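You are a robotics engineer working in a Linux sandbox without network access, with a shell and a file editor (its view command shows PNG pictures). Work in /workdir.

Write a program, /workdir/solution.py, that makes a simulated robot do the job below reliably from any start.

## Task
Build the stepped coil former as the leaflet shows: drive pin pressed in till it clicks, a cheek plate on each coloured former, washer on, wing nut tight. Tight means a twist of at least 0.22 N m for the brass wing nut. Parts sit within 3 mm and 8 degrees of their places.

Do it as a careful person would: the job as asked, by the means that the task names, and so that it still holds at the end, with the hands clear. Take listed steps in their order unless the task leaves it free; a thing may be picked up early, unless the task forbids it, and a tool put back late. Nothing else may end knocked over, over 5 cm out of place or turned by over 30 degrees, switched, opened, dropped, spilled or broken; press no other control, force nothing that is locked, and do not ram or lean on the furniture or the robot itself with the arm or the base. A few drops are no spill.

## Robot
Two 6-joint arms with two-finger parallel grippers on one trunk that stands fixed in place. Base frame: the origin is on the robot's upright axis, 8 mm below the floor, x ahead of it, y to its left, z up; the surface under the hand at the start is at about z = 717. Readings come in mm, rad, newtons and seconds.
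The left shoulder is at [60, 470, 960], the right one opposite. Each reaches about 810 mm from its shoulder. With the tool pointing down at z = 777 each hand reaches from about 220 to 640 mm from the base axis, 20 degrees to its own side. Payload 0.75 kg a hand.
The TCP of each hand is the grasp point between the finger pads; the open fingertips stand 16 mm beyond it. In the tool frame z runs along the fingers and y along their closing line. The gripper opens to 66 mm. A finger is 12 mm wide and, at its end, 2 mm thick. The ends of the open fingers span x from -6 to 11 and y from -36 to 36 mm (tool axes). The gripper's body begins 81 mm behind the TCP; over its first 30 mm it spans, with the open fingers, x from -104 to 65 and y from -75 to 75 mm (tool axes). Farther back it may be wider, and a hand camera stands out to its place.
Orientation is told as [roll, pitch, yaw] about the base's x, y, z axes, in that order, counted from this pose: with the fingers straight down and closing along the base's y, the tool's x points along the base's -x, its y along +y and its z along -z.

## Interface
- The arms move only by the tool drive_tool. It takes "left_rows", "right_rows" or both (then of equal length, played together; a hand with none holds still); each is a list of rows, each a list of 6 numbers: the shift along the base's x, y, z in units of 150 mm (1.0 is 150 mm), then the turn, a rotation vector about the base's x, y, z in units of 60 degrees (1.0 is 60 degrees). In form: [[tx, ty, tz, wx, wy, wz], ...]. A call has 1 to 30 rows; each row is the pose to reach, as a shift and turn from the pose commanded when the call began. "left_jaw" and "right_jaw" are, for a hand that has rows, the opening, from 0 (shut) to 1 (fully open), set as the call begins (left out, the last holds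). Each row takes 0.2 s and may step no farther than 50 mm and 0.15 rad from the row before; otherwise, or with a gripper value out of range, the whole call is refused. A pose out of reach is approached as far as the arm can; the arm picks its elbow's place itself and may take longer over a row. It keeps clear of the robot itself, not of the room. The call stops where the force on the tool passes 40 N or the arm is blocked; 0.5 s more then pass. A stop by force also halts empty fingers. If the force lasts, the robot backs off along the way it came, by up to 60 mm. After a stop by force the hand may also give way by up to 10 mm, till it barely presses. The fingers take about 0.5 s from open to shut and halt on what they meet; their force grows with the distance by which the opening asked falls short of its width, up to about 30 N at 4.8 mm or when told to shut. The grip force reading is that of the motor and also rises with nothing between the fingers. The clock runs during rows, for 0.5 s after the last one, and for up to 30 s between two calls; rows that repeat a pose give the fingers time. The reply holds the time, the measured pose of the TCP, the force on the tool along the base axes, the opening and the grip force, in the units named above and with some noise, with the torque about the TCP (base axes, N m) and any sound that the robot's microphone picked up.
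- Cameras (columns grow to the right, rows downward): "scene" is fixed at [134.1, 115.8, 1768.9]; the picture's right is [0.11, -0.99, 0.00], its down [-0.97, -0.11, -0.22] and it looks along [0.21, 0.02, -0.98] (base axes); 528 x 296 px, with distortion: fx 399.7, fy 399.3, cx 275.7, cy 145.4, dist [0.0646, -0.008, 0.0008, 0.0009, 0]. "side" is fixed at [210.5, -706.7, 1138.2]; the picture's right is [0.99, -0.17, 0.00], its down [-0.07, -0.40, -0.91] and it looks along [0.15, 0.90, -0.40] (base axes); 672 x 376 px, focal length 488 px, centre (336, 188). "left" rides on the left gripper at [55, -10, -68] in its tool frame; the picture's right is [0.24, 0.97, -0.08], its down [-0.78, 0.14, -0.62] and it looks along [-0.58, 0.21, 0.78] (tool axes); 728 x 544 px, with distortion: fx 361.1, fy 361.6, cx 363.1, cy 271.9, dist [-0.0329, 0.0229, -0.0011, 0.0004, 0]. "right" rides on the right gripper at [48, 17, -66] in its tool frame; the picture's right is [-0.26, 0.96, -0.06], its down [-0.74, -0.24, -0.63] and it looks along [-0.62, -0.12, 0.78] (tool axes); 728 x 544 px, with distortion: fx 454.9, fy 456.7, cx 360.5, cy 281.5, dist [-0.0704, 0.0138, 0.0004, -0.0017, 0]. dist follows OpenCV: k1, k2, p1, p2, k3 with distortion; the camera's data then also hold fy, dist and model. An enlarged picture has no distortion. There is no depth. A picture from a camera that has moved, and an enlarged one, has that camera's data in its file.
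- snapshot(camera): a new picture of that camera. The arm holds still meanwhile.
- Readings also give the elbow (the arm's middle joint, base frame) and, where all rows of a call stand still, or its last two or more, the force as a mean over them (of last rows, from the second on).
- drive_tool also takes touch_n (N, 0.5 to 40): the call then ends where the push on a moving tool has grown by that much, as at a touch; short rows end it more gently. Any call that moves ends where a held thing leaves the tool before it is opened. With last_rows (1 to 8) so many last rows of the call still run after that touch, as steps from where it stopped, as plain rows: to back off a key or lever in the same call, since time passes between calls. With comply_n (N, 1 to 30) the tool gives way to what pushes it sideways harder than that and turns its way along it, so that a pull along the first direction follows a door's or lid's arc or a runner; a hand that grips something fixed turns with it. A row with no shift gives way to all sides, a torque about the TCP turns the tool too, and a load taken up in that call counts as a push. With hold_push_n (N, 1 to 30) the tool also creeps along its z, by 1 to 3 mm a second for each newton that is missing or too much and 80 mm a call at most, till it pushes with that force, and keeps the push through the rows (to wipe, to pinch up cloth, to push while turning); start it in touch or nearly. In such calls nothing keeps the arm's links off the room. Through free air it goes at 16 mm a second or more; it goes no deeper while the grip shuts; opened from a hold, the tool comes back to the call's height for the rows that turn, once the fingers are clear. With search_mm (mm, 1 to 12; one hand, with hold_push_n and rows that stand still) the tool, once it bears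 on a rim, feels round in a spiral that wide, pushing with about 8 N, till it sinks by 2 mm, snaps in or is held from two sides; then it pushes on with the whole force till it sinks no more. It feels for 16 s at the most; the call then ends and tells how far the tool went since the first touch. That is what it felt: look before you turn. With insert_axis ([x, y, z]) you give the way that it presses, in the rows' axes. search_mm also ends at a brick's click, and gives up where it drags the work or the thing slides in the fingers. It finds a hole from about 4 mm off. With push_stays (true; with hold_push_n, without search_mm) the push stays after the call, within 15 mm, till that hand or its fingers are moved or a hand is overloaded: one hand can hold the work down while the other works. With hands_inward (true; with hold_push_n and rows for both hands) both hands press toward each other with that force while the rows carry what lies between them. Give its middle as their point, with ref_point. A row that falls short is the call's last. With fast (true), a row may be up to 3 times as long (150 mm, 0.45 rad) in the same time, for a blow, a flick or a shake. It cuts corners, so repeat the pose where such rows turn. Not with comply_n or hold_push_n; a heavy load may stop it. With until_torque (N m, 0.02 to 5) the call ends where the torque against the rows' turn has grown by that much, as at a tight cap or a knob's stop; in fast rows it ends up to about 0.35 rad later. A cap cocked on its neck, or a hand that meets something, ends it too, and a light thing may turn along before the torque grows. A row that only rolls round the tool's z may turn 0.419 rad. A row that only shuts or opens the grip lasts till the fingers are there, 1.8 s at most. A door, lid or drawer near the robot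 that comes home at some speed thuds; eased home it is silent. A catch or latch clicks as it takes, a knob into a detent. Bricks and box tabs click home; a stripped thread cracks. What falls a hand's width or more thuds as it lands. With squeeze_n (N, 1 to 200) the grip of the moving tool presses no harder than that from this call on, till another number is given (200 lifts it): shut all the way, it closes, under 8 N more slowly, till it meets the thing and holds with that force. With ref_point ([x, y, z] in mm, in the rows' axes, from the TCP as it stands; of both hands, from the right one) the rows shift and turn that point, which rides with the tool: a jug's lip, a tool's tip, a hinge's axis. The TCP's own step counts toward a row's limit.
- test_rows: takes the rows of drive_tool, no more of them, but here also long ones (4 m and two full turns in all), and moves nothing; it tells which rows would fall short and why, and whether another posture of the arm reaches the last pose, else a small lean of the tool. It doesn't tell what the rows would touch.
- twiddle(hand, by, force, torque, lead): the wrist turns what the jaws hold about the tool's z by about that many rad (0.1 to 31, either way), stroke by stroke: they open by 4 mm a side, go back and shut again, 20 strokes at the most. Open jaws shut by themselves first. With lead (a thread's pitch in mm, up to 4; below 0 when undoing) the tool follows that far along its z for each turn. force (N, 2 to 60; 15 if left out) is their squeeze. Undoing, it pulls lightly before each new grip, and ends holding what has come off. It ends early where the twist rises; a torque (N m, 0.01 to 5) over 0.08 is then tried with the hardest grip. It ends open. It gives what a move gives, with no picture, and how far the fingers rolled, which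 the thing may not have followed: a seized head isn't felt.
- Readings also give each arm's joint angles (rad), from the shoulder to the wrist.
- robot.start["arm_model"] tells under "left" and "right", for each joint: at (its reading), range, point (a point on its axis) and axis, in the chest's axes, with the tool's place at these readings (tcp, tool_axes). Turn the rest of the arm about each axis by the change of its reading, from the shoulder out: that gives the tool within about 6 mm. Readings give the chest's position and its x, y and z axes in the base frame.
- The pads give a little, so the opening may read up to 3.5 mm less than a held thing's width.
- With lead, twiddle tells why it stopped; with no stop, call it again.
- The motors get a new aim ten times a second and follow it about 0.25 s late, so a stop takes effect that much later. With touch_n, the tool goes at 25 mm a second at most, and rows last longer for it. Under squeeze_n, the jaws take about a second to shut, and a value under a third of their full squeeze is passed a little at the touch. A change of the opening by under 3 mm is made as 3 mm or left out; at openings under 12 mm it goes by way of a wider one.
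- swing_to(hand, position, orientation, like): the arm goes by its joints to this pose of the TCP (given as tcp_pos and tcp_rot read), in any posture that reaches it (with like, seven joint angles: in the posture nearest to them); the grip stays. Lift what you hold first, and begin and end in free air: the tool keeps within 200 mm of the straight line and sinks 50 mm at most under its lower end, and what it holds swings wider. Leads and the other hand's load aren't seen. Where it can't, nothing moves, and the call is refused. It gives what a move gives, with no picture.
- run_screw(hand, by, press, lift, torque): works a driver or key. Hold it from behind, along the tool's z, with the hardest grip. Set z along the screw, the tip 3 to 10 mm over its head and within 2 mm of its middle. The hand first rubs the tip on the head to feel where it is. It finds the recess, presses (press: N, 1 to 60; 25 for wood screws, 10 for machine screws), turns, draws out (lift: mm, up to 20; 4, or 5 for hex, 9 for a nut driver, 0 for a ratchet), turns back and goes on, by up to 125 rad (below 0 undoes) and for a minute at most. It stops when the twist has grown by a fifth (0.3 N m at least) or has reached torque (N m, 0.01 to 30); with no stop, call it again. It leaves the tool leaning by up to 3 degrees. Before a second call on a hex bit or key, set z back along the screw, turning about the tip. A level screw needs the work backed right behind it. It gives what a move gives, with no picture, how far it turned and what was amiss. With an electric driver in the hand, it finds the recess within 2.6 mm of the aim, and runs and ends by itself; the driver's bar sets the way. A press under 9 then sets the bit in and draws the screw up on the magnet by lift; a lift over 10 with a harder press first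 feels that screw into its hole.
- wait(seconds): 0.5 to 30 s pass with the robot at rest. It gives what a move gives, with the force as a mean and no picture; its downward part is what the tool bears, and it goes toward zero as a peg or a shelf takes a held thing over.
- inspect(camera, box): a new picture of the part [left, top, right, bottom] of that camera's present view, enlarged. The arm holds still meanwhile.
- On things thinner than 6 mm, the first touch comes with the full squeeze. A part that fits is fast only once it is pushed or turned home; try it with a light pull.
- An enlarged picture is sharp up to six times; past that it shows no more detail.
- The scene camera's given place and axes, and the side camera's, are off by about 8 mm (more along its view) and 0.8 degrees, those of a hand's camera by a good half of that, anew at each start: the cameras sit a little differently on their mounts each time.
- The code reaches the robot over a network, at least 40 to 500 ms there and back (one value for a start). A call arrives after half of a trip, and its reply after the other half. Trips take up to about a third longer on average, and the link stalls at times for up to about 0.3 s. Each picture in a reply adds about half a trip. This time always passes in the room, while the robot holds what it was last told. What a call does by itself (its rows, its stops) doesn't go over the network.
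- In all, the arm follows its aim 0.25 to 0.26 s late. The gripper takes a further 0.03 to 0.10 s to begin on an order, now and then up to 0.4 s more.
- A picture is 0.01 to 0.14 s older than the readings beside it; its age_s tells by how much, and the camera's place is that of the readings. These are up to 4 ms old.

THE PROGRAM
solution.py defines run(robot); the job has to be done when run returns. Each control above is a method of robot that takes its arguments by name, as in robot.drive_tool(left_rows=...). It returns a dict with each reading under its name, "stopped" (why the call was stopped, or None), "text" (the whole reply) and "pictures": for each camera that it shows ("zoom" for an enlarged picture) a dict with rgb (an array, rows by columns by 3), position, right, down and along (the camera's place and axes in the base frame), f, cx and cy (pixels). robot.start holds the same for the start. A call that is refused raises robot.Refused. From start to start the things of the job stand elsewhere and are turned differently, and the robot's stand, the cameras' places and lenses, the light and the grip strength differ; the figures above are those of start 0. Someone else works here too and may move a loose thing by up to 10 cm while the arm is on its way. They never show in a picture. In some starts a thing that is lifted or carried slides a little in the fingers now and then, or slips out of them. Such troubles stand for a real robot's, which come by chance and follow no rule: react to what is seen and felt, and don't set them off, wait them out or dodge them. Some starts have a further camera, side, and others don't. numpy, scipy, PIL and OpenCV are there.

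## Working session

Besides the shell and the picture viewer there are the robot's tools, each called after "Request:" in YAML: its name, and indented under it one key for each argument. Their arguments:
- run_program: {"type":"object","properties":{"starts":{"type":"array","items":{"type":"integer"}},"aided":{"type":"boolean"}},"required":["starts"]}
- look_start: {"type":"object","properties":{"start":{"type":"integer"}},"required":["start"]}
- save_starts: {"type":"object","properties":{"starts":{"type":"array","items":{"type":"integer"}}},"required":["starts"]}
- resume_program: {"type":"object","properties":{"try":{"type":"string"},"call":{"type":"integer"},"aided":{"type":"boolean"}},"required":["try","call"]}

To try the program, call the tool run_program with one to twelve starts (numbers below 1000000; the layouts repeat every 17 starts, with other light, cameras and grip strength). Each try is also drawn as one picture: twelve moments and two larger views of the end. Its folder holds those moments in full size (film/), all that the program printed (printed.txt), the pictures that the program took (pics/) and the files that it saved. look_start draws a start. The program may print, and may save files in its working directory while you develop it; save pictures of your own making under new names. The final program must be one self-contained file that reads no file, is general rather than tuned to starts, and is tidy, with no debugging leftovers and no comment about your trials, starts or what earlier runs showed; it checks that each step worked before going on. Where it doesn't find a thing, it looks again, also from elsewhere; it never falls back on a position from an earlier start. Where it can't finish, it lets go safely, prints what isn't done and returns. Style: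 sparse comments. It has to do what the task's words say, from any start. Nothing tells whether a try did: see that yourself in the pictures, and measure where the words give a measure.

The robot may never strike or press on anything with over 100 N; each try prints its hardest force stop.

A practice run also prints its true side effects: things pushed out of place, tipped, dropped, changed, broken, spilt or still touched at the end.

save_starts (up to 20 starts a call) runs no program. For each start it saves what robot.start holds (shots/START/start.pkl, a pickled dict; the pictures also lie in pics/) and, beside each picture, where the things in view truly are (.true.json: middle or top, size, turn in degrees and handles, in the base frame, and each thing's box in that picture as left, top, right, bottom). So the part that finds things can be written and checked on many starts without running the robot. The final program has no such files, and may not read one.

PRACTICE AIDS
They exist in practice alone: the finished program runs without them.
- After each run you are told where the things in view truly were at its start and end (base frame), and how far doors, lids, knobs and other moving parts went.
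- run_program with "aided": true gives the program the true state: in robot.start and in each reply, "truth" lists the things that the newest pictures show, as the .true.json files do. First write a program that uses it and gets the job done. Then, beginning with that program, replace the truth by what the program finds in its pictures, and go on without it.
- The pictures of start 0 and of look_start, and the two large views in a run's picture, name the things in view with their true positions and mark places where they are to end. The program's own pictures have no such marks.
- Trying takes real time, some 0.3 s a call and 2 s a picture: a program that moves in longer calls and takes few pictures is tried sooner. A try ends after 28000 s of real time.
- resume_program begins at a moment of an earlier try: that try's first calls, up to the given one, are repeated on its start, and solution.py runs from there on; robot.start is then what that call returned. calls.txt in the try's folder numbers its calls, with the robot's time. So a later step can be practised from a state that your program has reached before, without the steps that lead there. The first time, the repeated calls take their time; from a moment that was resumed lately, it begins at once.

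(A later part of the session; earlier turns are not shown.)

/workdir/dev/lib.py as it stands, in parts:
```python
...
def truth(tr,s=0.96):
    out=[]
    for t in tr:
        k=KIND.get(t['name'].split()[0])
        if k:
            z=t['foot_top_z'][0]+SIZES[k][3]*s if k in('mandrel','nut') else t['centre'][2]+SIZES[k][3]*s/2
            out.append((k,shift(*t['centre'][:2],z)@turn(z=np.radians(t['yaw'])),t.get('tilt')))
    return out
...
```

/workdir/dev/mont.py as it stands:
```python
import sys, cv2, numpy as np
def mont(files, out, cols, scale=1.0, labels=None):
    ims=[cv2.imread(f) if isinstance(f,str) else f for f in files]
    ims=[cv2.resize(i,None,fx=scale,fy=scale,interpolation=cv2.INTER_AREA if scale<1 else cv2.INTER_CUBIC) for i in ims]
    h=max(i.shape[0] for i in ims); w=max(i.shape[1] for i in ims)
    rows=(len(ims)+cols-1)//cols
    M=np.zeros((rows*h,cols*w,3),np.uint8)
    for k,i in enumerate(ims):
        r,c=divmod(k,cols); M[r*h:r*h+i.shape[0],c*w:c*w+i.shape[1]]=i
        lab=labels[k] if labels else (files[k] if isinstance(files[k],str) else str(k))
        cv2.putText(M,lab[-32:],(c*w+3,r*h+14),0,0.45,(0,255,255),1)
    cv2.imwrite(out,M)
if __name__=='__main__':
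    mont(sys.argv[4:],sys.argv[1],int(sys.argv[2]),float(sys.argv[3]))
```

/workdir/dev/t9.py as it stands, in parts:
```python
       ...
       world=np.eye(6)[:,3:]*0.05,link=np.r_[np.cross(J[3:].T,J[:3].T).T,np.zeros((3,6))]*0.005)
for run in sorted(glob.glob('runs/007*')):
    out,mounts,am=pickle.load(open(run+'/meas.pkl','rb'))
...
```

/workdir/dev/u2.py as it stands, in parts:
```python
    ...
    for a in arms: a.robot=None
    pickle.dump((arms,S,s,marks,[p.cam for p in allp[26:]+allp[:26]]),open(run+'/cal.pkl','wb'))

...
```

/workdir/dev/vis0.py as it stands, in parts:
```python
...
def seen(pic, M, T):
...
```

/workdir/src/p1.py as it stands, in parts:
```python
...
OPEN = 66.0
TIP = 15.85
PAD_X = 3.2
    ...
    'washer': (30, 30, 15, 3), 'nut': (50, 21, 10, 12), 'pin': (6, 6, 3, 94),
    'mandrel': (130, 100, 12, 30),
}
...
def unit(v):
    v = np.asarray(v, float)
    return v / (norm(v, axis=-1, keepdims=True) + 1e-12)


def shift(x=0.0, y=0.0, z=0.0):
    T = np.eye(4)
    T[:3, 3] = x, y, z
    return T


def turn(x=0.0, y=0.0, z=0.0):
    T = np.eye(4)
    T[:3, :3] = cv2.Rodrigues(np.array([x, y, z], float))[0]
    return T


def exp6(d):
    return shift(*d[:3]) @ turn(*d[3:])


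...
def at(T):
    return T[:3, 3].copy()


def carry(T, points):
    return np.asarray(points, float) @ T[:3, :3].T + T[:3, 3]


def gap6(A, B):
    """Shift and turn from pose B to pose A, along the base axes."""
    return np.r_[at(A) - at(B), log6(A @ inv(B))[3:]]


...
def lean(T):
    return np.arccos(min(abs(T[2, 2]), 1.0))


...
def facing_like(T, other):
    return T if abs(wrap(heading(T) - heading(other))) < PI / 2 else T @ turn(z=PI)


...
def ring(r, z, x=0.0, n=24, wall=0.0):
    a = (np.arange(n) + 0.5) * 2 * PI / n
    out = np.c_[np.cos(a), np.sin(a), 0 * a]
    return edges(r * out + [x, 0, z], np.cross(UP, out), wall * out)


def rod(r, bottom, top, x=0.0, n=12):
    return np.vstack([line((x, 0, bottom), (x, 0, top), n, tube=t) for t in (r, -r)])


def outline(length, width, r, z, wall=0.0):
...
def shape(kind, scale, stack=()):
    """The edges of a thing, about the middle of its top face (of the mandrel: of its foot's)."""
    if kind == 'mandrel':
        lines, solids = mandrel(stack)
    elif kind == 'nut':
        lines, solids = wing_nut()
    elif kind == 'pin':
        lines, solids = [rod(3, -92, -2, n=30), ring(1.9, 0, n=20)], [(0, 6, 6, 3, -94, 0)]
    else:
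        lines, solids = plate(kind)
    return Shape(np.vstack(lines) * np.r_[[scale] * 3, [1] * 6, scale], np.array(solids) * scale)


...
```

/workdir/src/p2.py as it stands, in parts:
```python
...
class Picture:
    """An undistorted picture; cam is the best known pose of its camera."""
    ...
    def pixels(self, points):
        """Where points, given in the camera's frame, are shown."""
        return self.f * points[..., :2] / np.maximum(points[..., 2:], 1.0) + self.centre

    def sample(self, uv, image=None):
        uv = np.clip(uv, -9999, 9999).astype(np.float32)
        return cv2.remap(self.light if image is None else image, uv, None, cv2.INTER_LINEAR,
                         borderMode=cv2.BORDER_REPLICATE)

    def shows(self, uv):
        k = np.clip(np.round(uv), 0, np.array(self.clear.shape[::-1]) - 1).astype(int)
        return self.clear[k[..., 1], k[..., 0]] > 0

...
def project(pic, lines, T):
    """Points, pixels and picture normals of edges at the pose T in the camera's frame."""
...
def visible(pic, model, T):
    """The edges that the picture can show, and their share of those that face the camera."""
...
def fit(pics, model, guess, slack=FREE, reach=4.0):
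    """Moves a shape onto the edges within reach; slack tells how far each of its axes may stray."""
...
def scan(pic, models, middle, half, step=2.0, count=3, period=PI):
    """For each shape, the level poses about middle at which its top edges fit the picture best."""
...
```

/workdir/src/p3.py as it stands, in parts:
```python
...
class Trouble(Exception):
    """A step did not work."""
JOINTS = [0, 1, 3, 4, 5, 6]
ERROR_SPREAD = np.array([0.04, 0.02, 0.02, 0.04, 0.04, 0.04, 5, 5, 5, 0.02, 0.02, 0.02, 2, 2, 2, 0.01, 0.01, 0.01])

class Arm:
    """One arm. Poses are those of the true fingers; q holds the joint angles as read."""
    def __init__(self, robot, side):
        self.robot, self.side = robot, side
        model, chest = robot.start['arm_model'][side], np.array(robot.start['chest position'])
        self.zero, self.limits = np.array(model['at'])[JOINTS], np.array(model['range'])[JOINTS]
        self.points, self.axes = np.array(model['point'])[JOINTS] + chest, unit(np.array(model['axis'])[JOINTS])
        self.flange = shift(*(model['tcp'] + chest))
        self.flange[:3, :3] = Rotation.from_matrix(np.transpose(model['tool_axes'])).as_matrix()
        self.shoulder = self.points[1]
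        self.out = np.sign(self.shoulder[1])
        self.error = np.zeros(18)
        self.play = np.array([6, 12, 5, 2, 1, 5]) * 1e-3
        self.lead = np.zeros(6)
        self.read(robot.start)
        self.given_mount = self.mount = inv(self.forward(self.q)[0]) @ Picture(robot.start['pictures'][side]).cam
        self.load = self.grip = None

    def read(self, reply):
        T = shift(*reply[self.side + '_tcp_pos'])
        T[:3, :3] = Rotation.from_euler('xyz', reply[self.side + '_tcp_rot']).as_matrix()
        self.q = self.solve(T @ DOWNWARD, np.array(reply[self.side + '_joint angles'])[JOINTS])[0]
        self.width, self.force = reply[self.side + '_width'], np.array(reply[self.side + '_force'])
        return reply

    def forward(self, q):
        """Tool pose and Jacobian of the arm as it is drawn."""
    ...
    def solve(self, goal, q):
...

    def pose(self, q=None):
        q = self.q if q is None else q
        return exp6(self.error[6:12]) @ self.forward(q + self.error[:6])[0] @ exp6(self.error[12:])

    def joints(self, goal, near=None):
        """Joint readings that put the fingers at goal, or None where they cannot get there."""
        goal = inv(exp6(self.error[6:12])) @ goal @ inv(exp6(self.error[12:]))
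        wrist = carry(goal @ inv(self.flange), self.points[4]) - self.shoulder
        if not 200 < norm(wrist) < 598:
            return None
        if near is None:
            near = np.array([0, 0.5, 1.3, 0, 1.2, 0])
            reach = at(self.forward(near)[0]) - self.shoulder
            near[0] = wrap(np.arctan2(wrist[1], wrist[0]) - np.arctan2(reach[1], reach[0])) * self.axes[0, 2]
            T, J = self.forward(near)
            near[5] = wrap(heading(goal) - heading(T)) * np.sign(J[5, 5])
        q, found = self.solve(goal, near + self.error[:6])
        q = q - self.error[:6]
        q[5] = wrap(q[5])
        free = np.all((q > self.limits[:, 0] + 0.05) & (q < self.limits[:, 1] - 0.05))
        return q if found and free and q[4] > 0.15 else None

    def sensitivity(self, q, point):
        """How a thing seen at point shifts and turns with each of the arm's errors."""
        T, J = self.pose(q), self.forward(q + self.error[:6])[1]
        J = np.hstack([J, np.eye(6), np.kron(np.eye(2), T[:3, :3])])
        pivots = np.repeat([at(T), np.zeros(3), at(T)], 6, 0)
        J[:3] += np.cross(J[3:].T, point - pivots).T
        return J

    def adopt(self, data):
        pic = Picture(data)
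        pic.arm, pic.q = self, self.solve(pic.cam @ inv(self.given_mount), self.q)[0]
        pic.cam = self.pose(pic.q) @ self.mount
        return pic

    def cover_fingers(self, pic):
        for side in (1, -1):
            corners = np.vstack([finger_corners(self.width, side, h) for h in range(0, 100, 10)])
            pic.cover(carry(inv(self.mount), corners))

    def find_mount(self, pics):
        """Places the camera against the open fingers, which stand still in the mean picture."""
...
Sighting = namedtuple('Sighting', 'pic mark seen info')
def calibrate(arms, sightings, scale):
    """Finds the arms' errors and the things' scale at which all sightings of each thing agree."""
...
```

```bash
cd /workdir && sed -i 's/^TIP = 15.85/TIP = 16.1/' src/p1.py && cat > dev/u4.py <<'EOF'
from lib import *
for run in sorted(glob.glob('runs/007*')):
    arms,S,s,marks,cams=pickle.load(open(run+'/cal.pkl','rb')); keys=list(marks); D=[]
    for o in S:
        a=o.pic.arm; q=o.pic.q; C=o.seen.copy(); C[:3,3]*=s; T=a.pose(q)@a.mount@C; mk=marks[o.mark]; own=np.kron(np.eye(2),T[:3,:3].T)
        F=a.sensitivity(q,at(T)); J=F[:,:6]; Tt,J0=a.forward(q); com=a.sensitivity(q,carry(a.pose(q),[0,0,-120]))[2,:6]
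        cam=a.pose(q)@a.mount; v=at(T)-at(cam); z=np.zeros(3); c=at(C)
        f=dict(off=J*.04,base=F[:,6:12]*ERROR_SPREAD[6:12],baset=F[:,6:9]*5,tool=F[:,12:]*ERROR_SPREAD[12:],gain=J*(q-[0,.4,1.5,0,1.2,0])*.02,sag=J*com/[500,500,300,100,100,100]*.02,sin=np.c_[J*np.sin(q),J*np.cos(q)]*.02,sin2=np.c_[J*np.sin(2*q),J*np.cos(2*q)]*.02,
          sign=J*np.tanh(com/10)*.005,foc=np.r_[cam[:3,2]*c[2],z][:,None]*.02)
        B=np.zeros((6,6*len(keys)+1)); k=keys.index(o.mark); tl=1 if lean(mk)>.02 else 1e-3; B[:,6*k:6*k+6]=-np.kron(np.eye(2),mk[:3,:3])*[100,100,100,tl,tl,1]; B[:3,-1]=v*.05
        W=np.linalg.cholesky(inv(inv(o.info)+np.diag([0.05]*3+[.0002]*3)**2)).T@own
        D.append((arms.index(a),{k:W@x for k,x in f.items()},W@B,W@gap6(T,facing_like(mk,T))-W@F@a.error))
    line_=run[-7:]
    for use in (['off'],['off','tool'],['off','tool','baset'],['off','tool','base'],['off','tool','sag'],['off','tool','gain'],['off','tool','sin'],['off','tool','sin2'],['off','tool','sign'],['off','tool','foc'],['off','tool','sag','gain'],['off','tool','sag','gain','sin','sin2','sign','foc','base']):
        A=[]
        for k,f,B,b in D:
            F=np.hstack([f[u] for u in use]); A.append(np.hstack([F*(k==0),F*(k==1),B]))
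        A=np.array(A); b=np.array([x[3] for x in D]); w=np.ones(len(A))
        for it in range(6):
            AA=(A*w[:,None,None]).reshape(-1,A.shape[2]); x=np.linalg.solve(AA.T@AA+np.eye(A.shape[2]),AA.T@(b*w[:,None]).ravel()); e=norm(A@x-b,axis=1); w=1/np.sqrt(1+(e/(1.5*np.median(e)))**2)
        line_+=f' {use[-1]} {np.median(e):.2f}'
        if use==['off','tool','sag','gain']: xx=x[:48].reshape(2,-1)[:,12:]
    print(line_); print(xx)
EOF
python3 dev/u4.py
```

```text
_start1 off 5.41 tool 2.55 baset 2.72 base 2.40 sag 2.58 gain 2.46 sin 2.42 sin2 2.50 sign 2.49 foc 2.57 gain 2.46 base 1.96
[[ 0.   -0.18  0.27 -0.28 -0.57 -0.46 -0.03  0.25  0.08  0.12  0.29  0.01]
 [ 0.    0.56  0.05  0.65 -0.16  0.22 -0.09  0.18 -0.2  -0.38 -0.1  -0.  ]]
start13 off 4.84 tool 2.23 baset 2.11 base 1.84 sag 2.13 gain 2.17 sin 1.83 sin2 1.92 sign 2.16 foc 2.16 gain 2.07 base 1.60
[[ 0.    0.86 -0.49  0.29  0.    0.02 -0.1   0.45 -0.09 -0.36 -0.08 -0.  ]
 [ 0.    0.28 -0.04  0.29 -0.23 -0.06  0.06  0.16 -0.08 -0.39 -0.04  0.  ]]
start14 off 8.22 tool 2.69 baset 2.54 base 2.19 sag 2.56 gain 2.51 sin 2.40 sin2 2.37 sign 2.62 foc 2.69 gain 2.38 base 1.65
[[ 0.    0.36 -0.4   1.09  0.1   0.06  0.05  0.17 -0.05 -0.68 -0.1  -0.  ]
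 [ 0.    0.27 -0.54 -0.01  0.5   0.12 -0.03 -0.04 -0.1  -0.03 -0.27 -0.  ]]
_start2 off 4.08 tool 2.05 baset 2.02 base 1.93 sag 1.99 gain 1.97 sin 1.79 sin2 1.80 sign 1.98 foc 2.04 gain 1.83 base 1.41
[[ 0.   -0.53  0.29 -0.05 -0.38  0.1  -0.06 -0.29  0.01 -0.1   0.13 -0.  ]
 [ 0.   -0.32  0.14 -0.18 -0.18  0.01 -0.03 -0.17  0.06  0.15  0.13  0.01]]
_start6 off 4.21 tool 2.28 baset 2.18 base 2.13 sag 2.19 gain 2.09 sin 2.00 sin2 2.04 sign 2.16 foc 2.18 gain 2.05 base 1.80
[[ 0.    0.31  0.05  0.1  -0.06  0.1  -0.01  0.16 -0.02 -0.06 -0.04  0.02]
 [ 0.    0.3  -0.21  0.2   0.1  -0.36 -0.07  0.28  0.11  0.02  0.09 -0.02]]
_start8 off 3.18 tool 2.32 baset 2.23 base 2.10 sag 2.17 gain 2.20 sin 2.03 sin2 2.02 sign 2.24 foc 2.23 gain 2.08 base 1.68
[[ 0.   -0.46  0.21  0.29  0.12  0.14  0.02 -0.09  0.15  0.13  0.09 -0.  ]
 [ 0.   -0.43  0.11  0.3  -0.09 -0.01  0.11 -0.15  0.02 -0.35 -0.07  0.  ]]
```

```bash
cd /workdir && cat >> src/p2.py <<'EOF'


def scan_upright(pics, radius, length, middle, half, count=6):
    """Poses about middle, the height of its top, at which the pictures agree on a standing rod."""
    grid = np.arange(-half, half + 0.1, 1.0)
    xs, ys = np.meshgrid(grid + middle[0], grid + middle[1])
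    votes, voters = np.zeros((2, *xs.shape), np.float32)
    for pic in pics:
        view = inv(pic.cam)
        rows, columns = np.indices(pic.clear.shape)
        upright = unit(pic.f * view[:2, 2] - (np.dstack([columns, rows]) - pic.centre) * view[2, 2])
        across = np.float32(upright[..., ::-1] * [1, -1])
        soft = cv2.GaussianBlur(pic.rgb, (0, 0), 0.9)
        gx, gy = cv2.Sobel(soft, -1, 1, 0) / 8, cv2.Sobel(soft, -1, 0, 1) / 8
        power = np.sum((gx * across[..., :1] + gy * across[..., 1:]) ** 2, 2)
        other = np.sum(gx * gx + gy * gy, 2) - power
        strength = cv2.dilate(power / (power + 12 * other + 12), np.ones((3, 3)))
        for z in middle[2] - np.linspace(0.05, 0.95, 10) * length:
            points = carry(view, np.dstack([xs, ys, np.full_like(xs, z)]))
            uv = pic.pixels(points)
            side = pic.sample(uv, across) * radius * pic.f / np.maximum(points[..., 2:], 20)
            shown = pic.shows(uv) & (points[..., 2] > 20)
            votes += shown * np.sqrt(pic.sample(uv + side, strength) * pic.sample(uv - side, strength))
            voters += shown
    score, found = votes / (voters + 8), []
    for _ in range(count):
        y, x = np.unravel_index(np.argmax(score), score.shape)
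        found.append(shift(xs[y, x], ys[y, x], middle[2]))
        cv2.circle(score, (int(x), int(y)), 10, 0, -1)
    return found
EOF
python3 - <<'EOF'
s=open('/workdir/src/p1.py').read()
s=s.replace("    'mandrel': (130, 100, 12, 30),","    'block': (26, 26, 3, 22), 'mandrel': (130, 100, 12, 30),")
s=s.replace("    elif kind == 'pin':","""    elif kind == 'block':
        lines, solids = [outline(26, 26, 3, 0), ring(3.2, 0)], [(0, 26, 26, 3, -22, 0)]
    elif kind == 'pin':""")
open('/workdir/src/p1.py','w').write(s)
EOF
cat > dev/u5.py <<'EOF'
from lib import *
ims=[]
for run in sorted(glob.glob('runs/007*')):
    d=pickle.load(open(run+'/rec.pkl','rb')); arms,S,s,marks,cams=pickle.load(open(run+'/cal.pkl','rb')); P=[]
    for e,cam in zip(d['log'],cams):
        pic=Picture(e['pic']); pic.cam=cam; arms[e['h']=='right'].cover_fingers(pic); P.append(pic)
    table=[T[2,3] for k,T in marks.items() if k[0]=='mandrel'][0]-30*s; tr={k:T for k,T,_ in truth(d['start']['truth'],s)}
    R=P[0:26:3]; t0=time.time(); print(run)
    def rank(kind,C,pics,reach=2):
        F=sorted([fit(pics,shape(kind,s),T,(3,3,3,.002,.002,.2),reach) for T in C],key=lambda f:-f.quality); out=[]
        for f in F:
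            if all(norm(at(f.pose)-at(g.pose))>6 for g in out): out.append(f)
        print(' ',kind,round(time.time()-t0,1),[(round(float(f.quality),2),int(norm(at(f.pose)[:2]-at(tr.get(kind,tr['pin']))[:2]))) for f in out[:4]],'z',round((out[0].pose[2,3]-table)/s,1))
        T=out[0].pose; pic=min([p for p in P if visible(p,shape(kind,s),inv(p.cam)@T)[1]>.99] or P,key=lambda p:norm(at(p.cam)-at(T)))
        C=inv(pic.cam)@T; u=pic.pixels(at(C)); r=int(30*pic.f/C[2,3]); im=cv2.resize(cv2.getRectSubPix(pic.rgb[...,::-1].astype(np.uint8),(2*r,2*r),tuple(map(float,u))),(260,260))
        for p in project(pic,visible(pic,shape(kind,s),C)[0],C)[1]: cv2.circle(im,tuple(int(v) for v in np.round((p-u)*130/r+129.5)),1,(0,255,0),-1)
        ims.append(im)
    rank('pin',scan_upright(R,3*s,94*s,[340,-180,table+102*s],220),R)
    for kind,pics,y,h in(('nut',R,-180,20),('block',R,-180,30),('washer',P[26::3],330,21)):
        t0=time.time(); rank(kind,[T for p in pics for T in scan(p,[shape(kind,s)],[340,y,table+h*s],220,1.25,2)[0]],pics)
mont([ims[4*j+i] for i in range(4) for j in range(6)],'v/m1.png',6)
EOF
python3 dev/u5.py
```

```text
runs/007_start1
  pin 2.6 [(0.81, 3), (0.68, 373), (0.5, 356), (0.47, 8)] z 102.7
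  nut 2.9 [(0.72, 2), (0.42, 451), (0.42, 362), (0.4, 360)] z 20.3
  block 1.5 [(0.9, 25), (0.6, 135), (0.59, 123), (0.51, 163)] z 31.2
  washer 1.5 [(1.0, 4), (0.44, 171), (0.41, 154), (0.41, 130)] z 20.5
runs/007_start13
  pin 2.6 [(0.79, 6), (0.4, 238), (0.35, 11), (0.33, 222)] z 102.8
  nut 3.3 [(0.84, 7), (0.25, 142), (0.25, 102), (0.24, 322)] z 20.3
  block 1.7 [(0.91, 26), (0.3, 85), (0.25, 106), (0.25, 81)] z 30.5
  washer 1.4 [(1.0, 10), (0.44, 170), (0.41, 83), (0.4, 213)] z 18.7
runs/007_start14
  pin 2.7 [(0.72, 7), (0.38, 6), (0.29, 278), (0.24, 182)] z 103.3
  nut 3.0 [(0.83, 8), (0.36, 12), (0.33, 163), (0.33, 20)] z 20.9
  block 1.4 [(0.88, 18), (0.36, 123), (0.3, 141), (0.3, 62)] z 30.9
  washer 1.2 [(0.99, 17), (0.49, 185), (0.45, 200), (0.41, 15)] z 21.2
runs/007_start2
  pin 2.5 [(0.77, 6), (0.34, 2), (0.34, 255), (0.32, 153)] z 103.2
  nut 2.9 [(0.83, 6), (0.37, 162), (0.32, 16), (0.31, 163)] z 20.8
  block 1.4 [(0.91, 17), (0.59, 68), (0.58, 223), (0.46, 93)] z 30.9
  washer 1.3 [(0.99, 5), (0.61, 202), (0.53, 226), (0.42, 113)] z 21.2
runs/007_start6
  pin 2.4 [(0.81, 8), (0.63, 354), (0.62, 371), (0.59, 362)] z 102.1
  nut 3.6 [(0.91, 7), (0.39, 213), (0.38, 197), (0.37, 187)] z 20.0
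  block 2.0 [(0.92, 18), (0.66, 337), (0.63, 365), (0.47, 45)] z 30.3
  washer 1.9 [(1.0, 5), (0.48, 318), (0.42, 185), (0.41, 97)] z 19.2
runs/007_start8
  pin 2.4 [(0.76, 5), (0.38, 277), (0.37, 246), (0.3, 224)] z 102.7
  nut 2.9 [(0.9, 4), (0.41, 263), (0.36, 116), (0.29, 113)] z 20.4
  block 1.5 [(0.83, 5), (0.65, 35), (0.46, 116), (0.39, 117)] z 30.3
  washer 1.1 [(0.91, 9), (0.46, 171), (0.41, 5), (0.41, 146)] z 18.8
```

View /workdir/v/m1.png

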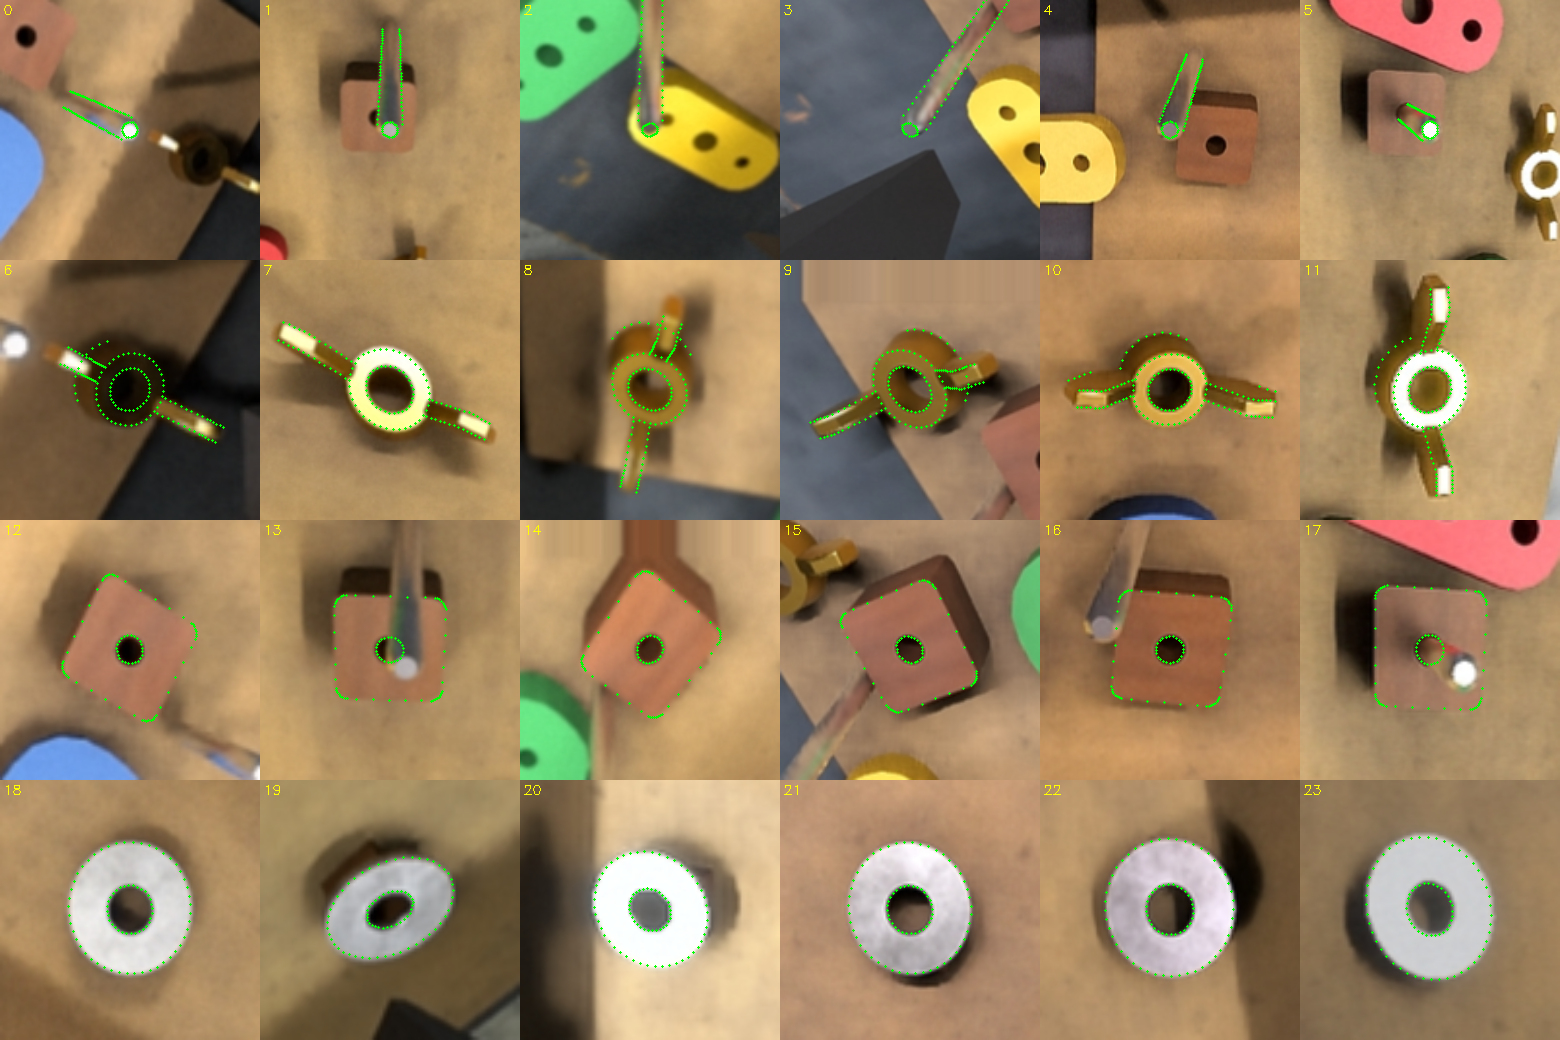

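```bash
cd /workdir && python3 - <<'EOF'
s=open('src/p3.py').read()
s=s.replace("""        return exp6(self.error[6:12]) @ self.forward(q + self.error[:6])[0] @ exp6(self.error[12:])""","""        return self.base() @ self.forward(q + self.error[:6])[0] @ exp6(self.error[12:])""")
s=s.replace("inv(exp6(self.error[6:12])) @ goal","inv(self.base()) @ goal").replace("[at(T), np.zeros(3), at(T)]","[at(T), self.shoulder, at(T)]")
s=s.replace("    def pose(self, q=None):","""    def base(self):
        return shift(*self.shoulder) @ exp6(self.error[6:12]) @ shift(*-self.shoulder)

    def pose(self, q=None):""")
s=s.replace("5, 5, 5, 0.02, 0.02, 0.02, 2, 2, 2, 0.01, 0.01, 0.01])","3, 3, 3, 0.01, 0.01, 0.01, 0.5, 0.5, 0.5, 0.01, 0.01, 0.01])\nROW_UNITS = np.repeat([150, PI / 3], 3)")
s=s.replace("    def adopt(self, data):",'''    def way(self, goal, step):
        """Joint readings along the straight line to goal, easing in and out."""
        end = self.joints(goal)
        if end is None:
            raise Trouble(f'the {self.side} hand cannot reach {at(goal).round()}')
        start, change = at(self.pose()), end - self.q
        swing = max(norm(self.forward(self.q + k * change)[1][3:] @ change) for k in (0, 0.5, 1))
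        n = int(1.6 * max(norm(at(goal) - start) / step, swing / 0.11)) + 1
        path = []
        for part in (1 - np.cos(np.arange(1, n) * PI / n)) / 2:
            q = self.q + part * change
            T = self.pose(q)
            T[:3, 3] = start + part * (at(goal) - start)
            straight = self.joints(T, q)
            path.append(q if straight is None else straight)
        return path + [end]

    def drive(self, path, pressing=False, **options):
        """Follows joint readings; each joint's command leads it by the play of its friction."""
        while path:
            part, path = path[:29], path[29:]
            before, start, rows = self.forward(self.q + self.lead)[0], self.q, []
            for k, q in enumerate(part):
                lead = self.play * np.clip((q - (part[k - 2] if k > 1 else start)) / 4e-4, -1, 1)
                rows.append((gap6(self.forward(q + lead)[0], before) / ROW_UNITS).tolist())
            reply = self.send(rows + rows[-1:], **options)
            self.lead = q + lead - self.q
            log('drive', side=self.side, q0=start, aim=q, lead=lead, q=self.q, n=len(rows), reply=reply)  #DEV
            if reply['stopped']:
                self.lead = np.zeros(6)
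                break
            if not pressing:
                edge = np.where(np.abs(self.q - start) > 2e-3, lead, np.clip(self.lead, -self.play, self.play))
                self.lead += (edge - self.lead) * (1 if norm(q - start) > 0.1 else 0.5)
        return reply

    def send(self, rows, opening=None, **options):
        options[self.side + '_rows'] = rows
        if opening is not None:
            options[self.side + '_jaw'] = float(np.clip(opening / OPEN, 0, 1))
        return self.read(self.robot.drive_tool(**options))

    def jaws(self, opening, **options):
        return self.send([[0.0] * 6] * 3, opening, **options)

    def move(self, goal, step=33, **options):
        reply = self.drive(self.way(goal, step), **options)
        if reply['stopped'] and not options.get('pressing'):
            raise Trouble(f"the {self.side} arm was stopped: {reply['stopped']}")
        return reply

    def settle(self, goal, tolerance=0.6, tries=6, point=(0, 0, TIP)):
        """Moves until a point of the hand rests where goal puts it; its height matters less."""
        for _ in range(tries):
            miss = carry(goal, point) - carry(self.pose(), point)
            note('   settle', miss)  #DEV
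            if norm(miss * [1, 1, 0.4]) < tolerance:
                break
            self.move(goal, 12)

    def travel(self, goal, height, **options):
        """Goes up to a height, across and down again."""
        here = self.pose()
        if here[2, 3] < height - 8:
            self.move(shift(z=height - here[2, 3]) @ here)
        self.move(shift(z=max(height - goal[2, 3], 0)) @ goal, **options)
        if goal[2, 3] < height - 1:
            self.move(goal)

    def clear_of_robot(self, q):
        """Whether the robot itself is out of the way of these joint readings."""
        before, goal = self.forward(self.q + self.lead)[0], self.forward(q)[0]
        stops = [self.forward(self.q + part * (q - self.q))[0] for part in (0.25, 0.5, 0.75, 1)]
        stops = [shift(z=max(before[2, 3] - T[2, 3], 0) * (1 - k / 4)) @ T for k, T in enumerate(stops)]
        rows = [(gap6(T, before) / ROW_UNITS).tolist() for T in stops + [goal, shift(-10, 0, -8) @ goal]]
        return 'fall short' not in self.robot.test_rows(**{self.side + '_rows': rows})['text']

    def look(self):
        height, width = self.robot.start['pictures'][self.side]['rgb'].shape[:2]
        return self.adopt(self.robot.inspect(camera=self.side, box=[0, 0, width, height])['pictures']['zoom'])

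    def adopt(self, data):''')
s=s.replace("""        height, width = self.robot.start['pictures'][self.side]['rgb'].shape[:2]
        return self.adopt(self.robot.inspect(camera=self.side, box=[0, 0, width, height])""","""        return self.adopt(self.robot.inspect(camera=self.side, box=self.frame)""")
s=s.replace("        self.load = self.grip = None","        self.frame = [0, 0, *robot.start['pictures'][side]['rgb'].shape[1::-1]]\n        self.load = self.grip = None")
open('src/p3.py','w').write(s)
EOF
cat > src/p4.py <<'EOF'


# ---------------------------------------------------------------- the bench

LANDMARKS = FORMERS + ('cheek', 'mandrel')
STOCK = {**dict.fromkeys(SIZES, 1), 'cheek': len(FORMERS)}
# Nominal height of each thing's top over the table while it lies ready on its board.
READY = {**dict.fromkeys(FORMERS, 20), 'cheek': 22, 'washer': 21, 'nut': 20, 'block': 30, 'mandrel': 30, 'pin': 102}


class Thing:
    def __init__(self, kind, pose):
        self.kind, self.pose = kind, pose


def apart(A, B):
    return norm(A[:2, 3] - B[:2, 3])


class Bench:
    """Knows where things are, and looks for them."""

    def __init__(self, robot):
        self.robot = robot
        self.arms = [Arm(robot, 'left'), Arm(robot, 'right')]
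        self.scale, self.table = 0.97, 712.0
        self.things, self.stack = [], ()

    def shape(self, kind):
        return shape(kind, self.scale, self.stack if kind == 'mandrel' else ())

    def every(self, kind):
        return [thing for thing in self.things if thing.kind == kind]

    def cruise(self, arm):
        """The height at which the hand and its load pass over the post."""
        hang = TIP + (78 if arm.load and arm.load.kind == 'pin' else 8)
        return self.table + (READY['mandrel'] + POST_TOP) * self.scale + hang + 18

    def park(self, arm):
        place = shift(arm.shoulder[0] + 250, arm.shoulder[1] + 20 * arm.out, self.table + 270) @ DOWNWARD
        if norm(at(place) - at(arm.pose())) > 40:
            arm.travel(place, self.cruise(arm))

    def go(self, arm, goal, **options):
        for other in self.arms:
            near = min(apart(other.pose(), T) for T in (goal, arm.pose())) < 380
            if other is not arm and (near or other.pose()[1, 3] * other.out < 150):
                self.park(other)
        arm.travel(goal, self.cruise(arm), **options)

    def look(self, arm):
        pic = arm.look()
        arm.cover_fingers(pic)
        return pic

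    def viewpoint(self, arm, place, roll, distance=270, sway=0.0):
        """A pose from which the hand's camera looks down on a place, as steeply as the arm allows."""
        spot = at(arm.mount) + distance * unit([-0.42, -arm.mount[1, 3] / 83, 1])
        yaw = np.arctan2(place[1] - arm.shoulder[1], place[0] - arm.shoulder[0]) + roll
        for tilt, short in product((0.3, 0.1, -0.1, -0.35), (0, 0.12)):
            x, y = place[:2] + short * (arm.shoulder[:2] - place[:2])
            T = shift(x, y, self.table + 20) @ turn(z=yaw) @ turn(sway, tilt) @ DOWNWARD @ shift(*-spot)
            if 200 < T[0, 3] < max(place[0] + 40, 480) and arm.joints(T) is not None:
                return T
        return None

    def middle_of(self, pic):
        ray = pic.cam[:3, :3] @ [0, -0.25 if pic.arm else 0, 1]
        return (at(pic.cam) + ray * (self.table - pic.cam[2, 3]) / ray[2])[:2]

    def landmarks_in(self, pic):
        found, middle = [], self.middle_of(pic)
        for kinds, count, period in ((FORMERS, 2, PI), (['cheek'], 5, PI), (['mandrel'], 1, 2 * PI)):
            models = [self.shape(kind) for kind in kinds]
            top = self.table + READY[kinds[0]] * self.scale
            for kind, model, poses in zip(kinds, models, scan(pic, models, [*middle, top], 220, 2.5, count, period)):
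                found += [(kind, fit([pic], model, T, FREE, 6)) for T in poses]
        kept = []
        for kind, f in sorted(found, key=lambda item: -item[1].quality):
            if f.quality > 0.8 and f.shown > 0.7 and all(apart(f.pose, g.pose) > 20 for _, g in kept):
                kept.append((kind, f))
        return kept

    def sighting(self, pic, thing, f):
        seen = inv(pic.cam) @ f.pose
        seen[:3, 3] /= self.scale
        return Sighting(pic, thing, seen, f.info)

    def adjust(self, pics, sightings):
        self.scale, marks, misses = calibrate(self.arms, sightings, self.scale)
        note('cal', len(sightings), self.scale, np.median(np.abs(misses), 0) * [1, 1, 1, 57, 57, 57])  #DEV
        for thing, T in marks.items():
            thing.pose = T
        self.table = np.median([T[2, 3] - READY[thing.kind] * self.scale for thing, T in marks.items()])
        for pic in pics:
            pic.cam = pic.arm.pose(pic.q) @ pic.arm.mount

    def survey(self):
        """Looks over the bench from many sides, calibrates both arms and lists the things."""
        pics, sightings = [], []
        for arm in self.arms:
            far = 430 if arm.out > 0 else -270
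            ys = np.linspace(far, 70, 4)
            views = [(350, ys[0], 0, 290, 0), (350, ys[1], -0.9, 260, 0.2), (380, ys[2], -1.9, 280, -0.1),
                     (330, ys[1], -2.5, 230, 0), (330, ys[2], -0.6, 230, -0.2), (380, ys[3], 0, 280, 0),
                     (380, ys[2], 0.7, 260, 0.2), (380, ys[0], 1.5, 270, -0.2), (340, ys[1], 2.4, 280, 0.1),
                     (350, ys[3], 1.0, 260, 0)]
            own = []
            for x, y, *how in views:
                T = self.viewpoint(arm, np.array([x, y]), *how)
                if T is not None:
                    self.go(arm, T, opening=OPEN)
                    own.append(arm.look())
            arm.find_mount(own)
            for pic in own:
                arm.cover_fingers(pic)
                pic.cam = arm.pose(pic.q) @ arm.mount
                pics.append(pic)
                found = self.landmarks_in(pic)
                for kind, f in found:
                    known = [thing for thing in self.every(kind) if apart(thing.pose, f.pose) < 35]
                    if not known:
                        self.things.append(Thing(kind, f.pose))
                    sightings.append(self.sighting(pic, (known or self.things)[-1], f))
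                if found:
                    self.adjust(pics, sightings)
        sightings = []
        for pic, thing in product(pics, self.things):
            f = fit([pic], self.shape(thing.kind), thing.pose, FREE, 1.5)
            if f.quality > 0.8 and f.shown > 0.7:
                sightings.append(self.sighting(pic, thing, f))
        if min(sum(o.pic.arm is arm for o in sightings) for arm in self.arms) < 8:
            raise Trouble('too few parts are in view')
        self.adjust(pics, sightings)
        latest, self.things = dict.fromkeys(o.mark for o in sightings[::-1]), []
        for thing in latest:
            if len(self.every(thing.kind)) < STOCK[thing.kind]:
                self.things.append(thing)
        for kind, arm in (('washer', 0), ('block', 1), ('nut', 1), ('pin', 1)):
            T = self.spot(kind, [pic for pic in pics if pic.arm is self.arms[arm]])
            if T is not None:
                self.things.append(Thing(kind, T))
        for pic in pics: show('survey', pic, [(self.shape(t.kind), t.pose) for t in self.things])  #DEV
        note('table', self.table, [(t.kind, at(t.pose).round().tolist()) for t in self.things])  #DEV

    def spot(self, kind, pics):
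        """The pose at which the pictures together best show a thing of this kind, or None."""
        model, top = self.shape(kind), self.table + READY[kind] * self.scale
        if kind == 'pin':
            middle = np.mean([self.middle_of(pic) for pic in pics], 0)
            poses = scan_upright(pics, 3 * self.scale, 94 * self.scale, [*middle, top], 330, 10)
            poses = [T for T in poses if all(apart(T, post.pose) > 40 for post in self.every('mandrel'))]
        else:
            poses = [T for pic in pics for T in scan(pic, [model], [*self.middle_of(pic), top], 200, 1.25, 2)[0]]
        fits = [fit(pics, model, T, (3, 3, 3, 0.002, 0.002, 0.2), 2) for T in poses]
        best = max(fits, key=lambda f: f.quality * (f.shown > 0.7), default=None)
        note('spot', kind, sorted([round(float(f.quality), 2) for f in fits])[::-1])  #DEV
        return best.pose if best and best.quality > 0.55 else None
EOF
cat > dev/head.py <<'EOF'


import pickle, os, sys, time, traceback
np.set_printoptions(precision=2, suppress=True, linewidth=220)
LOG = []; NCALL = [0]; NOTES = open('notes.txt', 'w'); CLOCK = [0]
def note(*a):
    print(NCALL[0], *[round(float(x), 3) if isinstance(x, (float, np.floating)) else x for x in a], file=NOTES, flush=True)
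def log(tag, **k):
    if 'reply' in k: k['reply'] = {a: b for a, b in k['reply'].items() if a not in ('pictures', 'truth')}
    LOG.append(dict(tag=tag, call=NCALL[0], **k))
def show(tag, pic, items):
    im = pic.rgb[..., ::-1].astype(np.uint8).copy()
    for M, T in items:
        C = inv(pic.cam) @ T; L, _ = visible(pic, M, C)
        if len(L):
            for u in project(pic, L, C)[1]: cv2.circle(im, tuple(int(v) for v in np.round(u * 16)), 18, (255, 0, 255), -1, cv2.LINE_AA, 4)
    LOG.append(dict(tag='show', name=tag, call=NCALL[0], jpg=cv2.imencode('.jpg', im, [1, 80])[1], cam=pic.cam, poses=[T for _, T in items]))
class Spy:
    def __init__(self, robot): self._r = robot; self.start = robot.start; self.Refused = robot.Refused
    def __getattr__(self, name):
        f = getattr(self._r, name)
        def call(**k):
            NCALL[0] += 1; r = f(**k); CLOCK[0] = r.get('clock', CLOCK[0])
            if r.get('stopped'): note('STOPPED', r['stopped'])
            for key in r:
                if 'sound' in key or 'hear' in key: note('SOUND', r[key])
            return r
        return call
def checkpoint(job, tag):
    def flat(a): return {k: v for k, v in a.__dict__.items() if k not in ('robot', 'load', 'arms', 'things', 'mandrel', 'sample')}
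    idx = lambda t: job.things.index(t) if t in job.things else None
    st = dict(job=flat(job), arms=[flat(a) for a in job.arms], things=[t.__dict__ for t in job.things], loads=[idx(a.load) for a in job.arms], call=NCALL[0], clock=CLOCK[0], tag=tag)
    LOG.append(dict(tag='state', st=pickle.dumps(st), call=NCALL[0])); note('CHECKPOINT', tag, 't', CLOCK[0], 'cpu', time.process_time())
def restore(robot, cls):
    run_, call = open('/workdir/resume.txt').read().split()
    st = pickle.loads([e for e in pickle.load(open(f'/workdir/runs/{run_}/log.pkl', 'rb')) if e['tag'] == 'state' and e['call'] == int(call)][-1]['st'])
    job = cls.__new__(cls); job.__dict__.update(st['job']); job.robot = robot; NCALL[0] = st['call']
    job.things = [Thing.__new__(Thing) for _ in st['things']]; job.arms = [Arm.__new__(Arm) for _ in st['arms']]
    for t, d in zip(job.things, st['things']): t.__dict__.update(d)
    for a, d, k in zip(job.arms, st['arms'], st['loads']): a.__dict__.update(d); a.robot = robot; a.load = None if k is None else job.things[k]
    return job
def run(robot):
    robot = Spy(robot)
    try:
        main(restore(robot, Job) if robot.start.get('clock', 1) > 0 else Job(robot))
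    except Exception:
        note(traceback.format_exc()); print(traceback.format_exc()[-600:])
    finally:
        note('END t', CLOCK[0], 'cpu', time.process_time()); pickle.dump(LOG, open('log.pkl', 'wb'))
EOF
cat > dev/build.py <<'EOF'
import sys,glob,re
src=''.join(open(f).read() for f in sorted(glob.glob('/workdir/src/p[1-9].py')))
if sys.argv[1]=='final':
    src=''.join(l for l in src.splitlines(True) if '#DEV' not in l)
else:
    src+=open('/workdir/dev/head.py').read()+open(f'/workdir/dev/{sys.argv[1]}.py').read()
    if len(sys.argv)>2: open('/workdir/resume.txt','w').write(' '.join(sys.argv[2:]))
open('/workdir/solution.py','w').write(src); compile(src,'s','exec'); print(len(src.splitlines()),'lines')
EOF
cat > dev/sh.py <<'EOF'
import sys,pickle,cv2,re
from mont import mont
L=[e for e in pickle.load(open(f'/workdir/runs/{sys.argv[1]}/log.pkl','rb')) if e['tag']=='show']
a,b=map(int,sys.argv[2].split('-')); pat=sys.argv[3] if len(sys.argv)>3 else ''
L=[e for e in L if a<=e['call']<=b and re.search(pat,e['name'])]; print(len(L)); L=L[:20]
cols=1 if len(L)<2 else 2 if len(L)<5 else 3 if len(L)<10 else 4 if len(L)<13 else 5
mont([cv2.imdecode(e['jpg'],1) for e in L],'/workdir/v/m1.png',cols,min(1,1400/728/cols),[f"{e['call']} {e['name']}" for e in L])
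EOF
cat > dev/e1.py <<'EOF'
Job=Bench
def main(j):
    j.survey(); checkpoint(j,'survey')
    m=j.every('mandrel')[0]
    for arm in j.arms[::-1]:
        T=shift(350,60*arm.out,j.table+165)@turn(z=-arm.out)@DOWNWARD
        j.go(arm,T); rng=np.random.default_rng(1)
        for k in range(6):
            arm.move(shift(*rng.normal(0,20,2),15)@T); arm.settle(T,0.4,8); arm.move(shift(z=-6)@T,3); note('down',gap6(arm.pose(),T)[:3])
EOF
echo 'def note(*a): print(*a)
def log(*a,**k): pass
def show(*a): pass' >> dev/lib.py; python3 dev/build.py e1
```

```text
863 lines
```

Request:
run_program:
  starts: [6,0,5]

```text
start 6: the program ran to its end; ended at 326 s after 161 calls; force stops 0; side effects: none; picture: runs/008_start6/film.png
truly, at the start (base frame, mm): mandrel foot middle [357.0, 19.0, 771.0], turned -92.0 degrees; white former middle [299.0, -100.0, 724.0], turned 89.0 degrees; brown cheek plate middle [360.0, 350.0, 728.0], turned -1.0 degrees; blue former middle [382.0, -117.0, 724.0], turned -115.0 degrees; brown cheek plate middle [358.0, 256.0, 728.0], turned -1.0 degrees; green former middle [258.0, -235.0, 724.0], turned -119.0 degrees; brown cheek plate middle [357.0, 162.0, 728.0], turned -1.0 degrees; yellow former middle [267.0, -380.0, 721.0], turned -90.0 degrees; brown cheek plate middle [240.0, 349.0, 728.0], turned -14.0 degrees; red former middle [341.0, -245.0, 724.0], turned -161.0 degrees; brown cheek plate middle [240.0, 261.0, 728.0], turned 175.0 degrees; wide washer middle [236.0, 163.0, 727.0], turned -92.0 degrees; drive pin middle [235.0, -319.0, 764.0], turned 154.0 degrees; brass wing nut middle [352.0, -182.0, 729.0], turned -27.0 degrees; former board middle [302.0, -231.0, 725.0], turned -98.0 degrees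; coil former leaflet middle [650.0, -46.0, 844.0], turned -91.0 degrees
truly, at the end (base frame, mm): mandrel foot middle [357.0, 19.0, 771.0], turned -92.0 degrees; white former middle [299.0, -100.0, 724.0], turned 89.0 degrees; brown cheek plate middle [360.0, 350.0, 728.0], turned -1.0 degrees; blue former middle [382.0, -117.0, 724.0], turned -115.0 degrees; brown cheek plate middle [358.0, 256.0, 728.0], turned -1.0 degrees; green former middle [258.0, -235.0, 724.0], turned -119.0 degrees; brown cheek plate middle [357.0, 162.0, 728.0], turned -1.0 degrees; yellow former middle [267.0, -380.0, 721.0], turned -90.0 degrees; brown cheek plate middle [240.0, 349.0, 728.0], turned -14.0 degrees; red former middle [341.0, -245.0, 724.0], turned -161.0 degrees; brown cheek plate middle [240.0, 261.0, 728.0], turned 175.0 degrees; wide washer middle [236.0, 163.0, 727.0], turned -92.0 degrees; drive pin middle [235.0, -319.0, 764.0], turned 154.0 degrees; brass wing nut middle [352.0, -182.0, 729.0], turned -27.0 degrees; cheek board middle [298.0, 257.0, 718.0], turned -91.0 degrees; coil former leaflet middle [650.0, -46.0, 844.0], turned -91.0 degrees

start 0: the program ran to its end; ended at 259 s after 144 calls; force stops 0; side effects: none; picture: runs/008_start0/film.png
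truly, at the start (base frame, mm): mandrel foot middle [371.0, 133.0, 777.0], turned 21.0 degrees; white former middle [279.0, 23.0, 731.0], turned -151.0 degrees; brown cheek plate middle [357.0, 507.0, 737.0], turned 4.0 degrees; blue former middle [382.0, 17.0, 731.0], turned -143.0 degrees; brown cheek plate middle [364.0, 417.0, 737.0], turned 4.0 degrees; green former middle [308.0, -109.0, 731.0], turned -61.0 degrees; brown cheek plate middle [371.0, 326.0, 737.0], turned 4.0 degrees; yellow former middle [305.0, -230.0, 723.0], turned -146.0 degrees; brown cheek plate middle [228.0, 499.0, 737.0], turned 12.0 degrees; red former middle [362.0, -98.0, 731.0], turned 142.0 degrees; brown cheek plate middle [241.0, 407.0, 737.0], turned -176.0 degrees; wide washer middle [248.0, 317.0, 736.0], turned 92.0 degrees; drive pin middle [305.0, -175.0, 770.0], turned 123.0 degrees; brass wing nut middle [249.0, -136.0, 736.0], turned 75.0 degrees; former board middle [337.0, -76.0, 732.0], turned -92.0 degrees; cheek board middle [303.0, 412.0, 726.0], turned -86.0 degrees
truly, at the end (base frame, mm): mandrel foot middle [371.0, 133.0, 777.0], turned 21.0 degrees; white former middle [279.0, 23.0, 731.0], turned -151.0 degrees; brown cheek plate middle [357.0, 507.0, 737.0], turned 4.0 degrees; blue former middle [382.0, 17.0, 731.0], turned -143.0 degrees; brown cheek plate middle [364.0, 417.0, 737.0], turned 4.0 degrees; green former middle [308.0, -109.0, 731.0], turned -61.0 degrees; brown cheek plate middle [371.0, 326.0, 737.0], turned 4.0 degrees; yellow former middle [305.0, -230.0, 723.0], turned -146.0 degrees; brown cheek plate middle [228.0, 499.0, 737.0], turned 12.0 degrees; red former middle [362.0, -98.0, 731.0], turned 142.0 degrees; brown cheek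 plate middle [241.0, 407.0, 737.0], turned -176.0 degrees; wide washer middle [248.0, 317.0, 736.0], turned 92.0 degrees; drive pin middle [305.0, -175.0, 770.0], turned 123.0 degrees; brass wing nut middle [249.0, -136.0, 736.0], turned 75.0 degrees; former board middle [337.0, -76.0, 732.0], turned -92.0 degrees; coil former leaflet middle [671.0, 139.0, 851.0], turned -86.0 degrees

start 5: the program ran to its end; ended at 260 s after 130 calls; force stops 0; side effects: none; picture: runs/008_start5/film.png
truly, at the start (base frame, mm): mandrel foot middle [514.0, 4.0, 765.0], turned -131.0 degrees; white former middle [368.0, -150.0, 716.0], turned 132.0 degrees; brown cheek plate middle [464.0, 365.0, 721.0], turned -9.0 degrees; blue former middle [495.0, -154.0, 716.0], turned -123.0 degrees; brown cheek plate middle [451.0, 281.0, 721.0], turned -9.0 degrees; green former middle [340.0, -239.0, 716.0], turned -71.0 degrees; brown cheek plate middle [438.0, 197.0, 721.0], turned -9.0 degrees; yellow former middle [455.0, -334.0, 716.0], turned 37.0 degrees; brown cheek plate middle [343.0, 384.0, 721.0], turned -9.0 degrees; red former middle [468.0, -242.0, 716.0], turned 3.0 degrees; brown cheek plate middle [326.0, 302.0, 721.0], turned -161.0 degrees; wide washer middle [317.0, 217.0, 720.0], turned -80.0 degrees; drive pin middle [369.0, -295.0, 757.0], turned 99.0 degrees; brass wing nut middle [370.0, -355.0, 721.0], turned 1.0 degrees; former board middle [407.0, -235.0, 717.0], turned -96.0 degrees; cheek board middle [391.0, 290.0, 711.0], turned -99.0 degrees
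truly, at the end (base frame, mm): mandrel foot middle [514.0, 4.0, 765.0], turned -131.0 degrees; white former middle [368.0, -150.0, 716.0], turned 132.0 degrees; brown cheek plate middle [464.0, 365.0, 721.0], turned -9.0 degrees; blue former middle [495.0, -154.0, 716.0], turned -123.0 degrees; brown cheek plate middle [451.0, 281.0, 721.0], turned -9.0 degrees; green former middle [340.0, -239.0, 716.0], turned -71.0 degrees; brown cheek plate middle [438.0, 197.0, 721.0], turned -9.0 degrees; yellow former middle [455.0, -334.0, 716.0], turned 37.0 degrees; brown cheek plate middle [343.0, 384.0, 721.0], turned -9.0 degrees; red former middle [468.0, -242.0, 716.0], turned 3.0 degrees; brown cheek plate middle [326.0, 302.0, 721.0], turned -161.0 degrees; wide washer middle [317.0, 217.0, 720.0], turned -80.0 degrees; drive pin middle [369.0, -295.0, 757.0], turned 99.0 degrees; brass wing nut middle [370.0, -355.0, 721.0], turned 1.0 degrees; cheek board middle [391.0, 290.0, 711.0], turned -99.0 degrees; former board middle [407.0, -235.0, 717.0], turned -96.0 degrees
```

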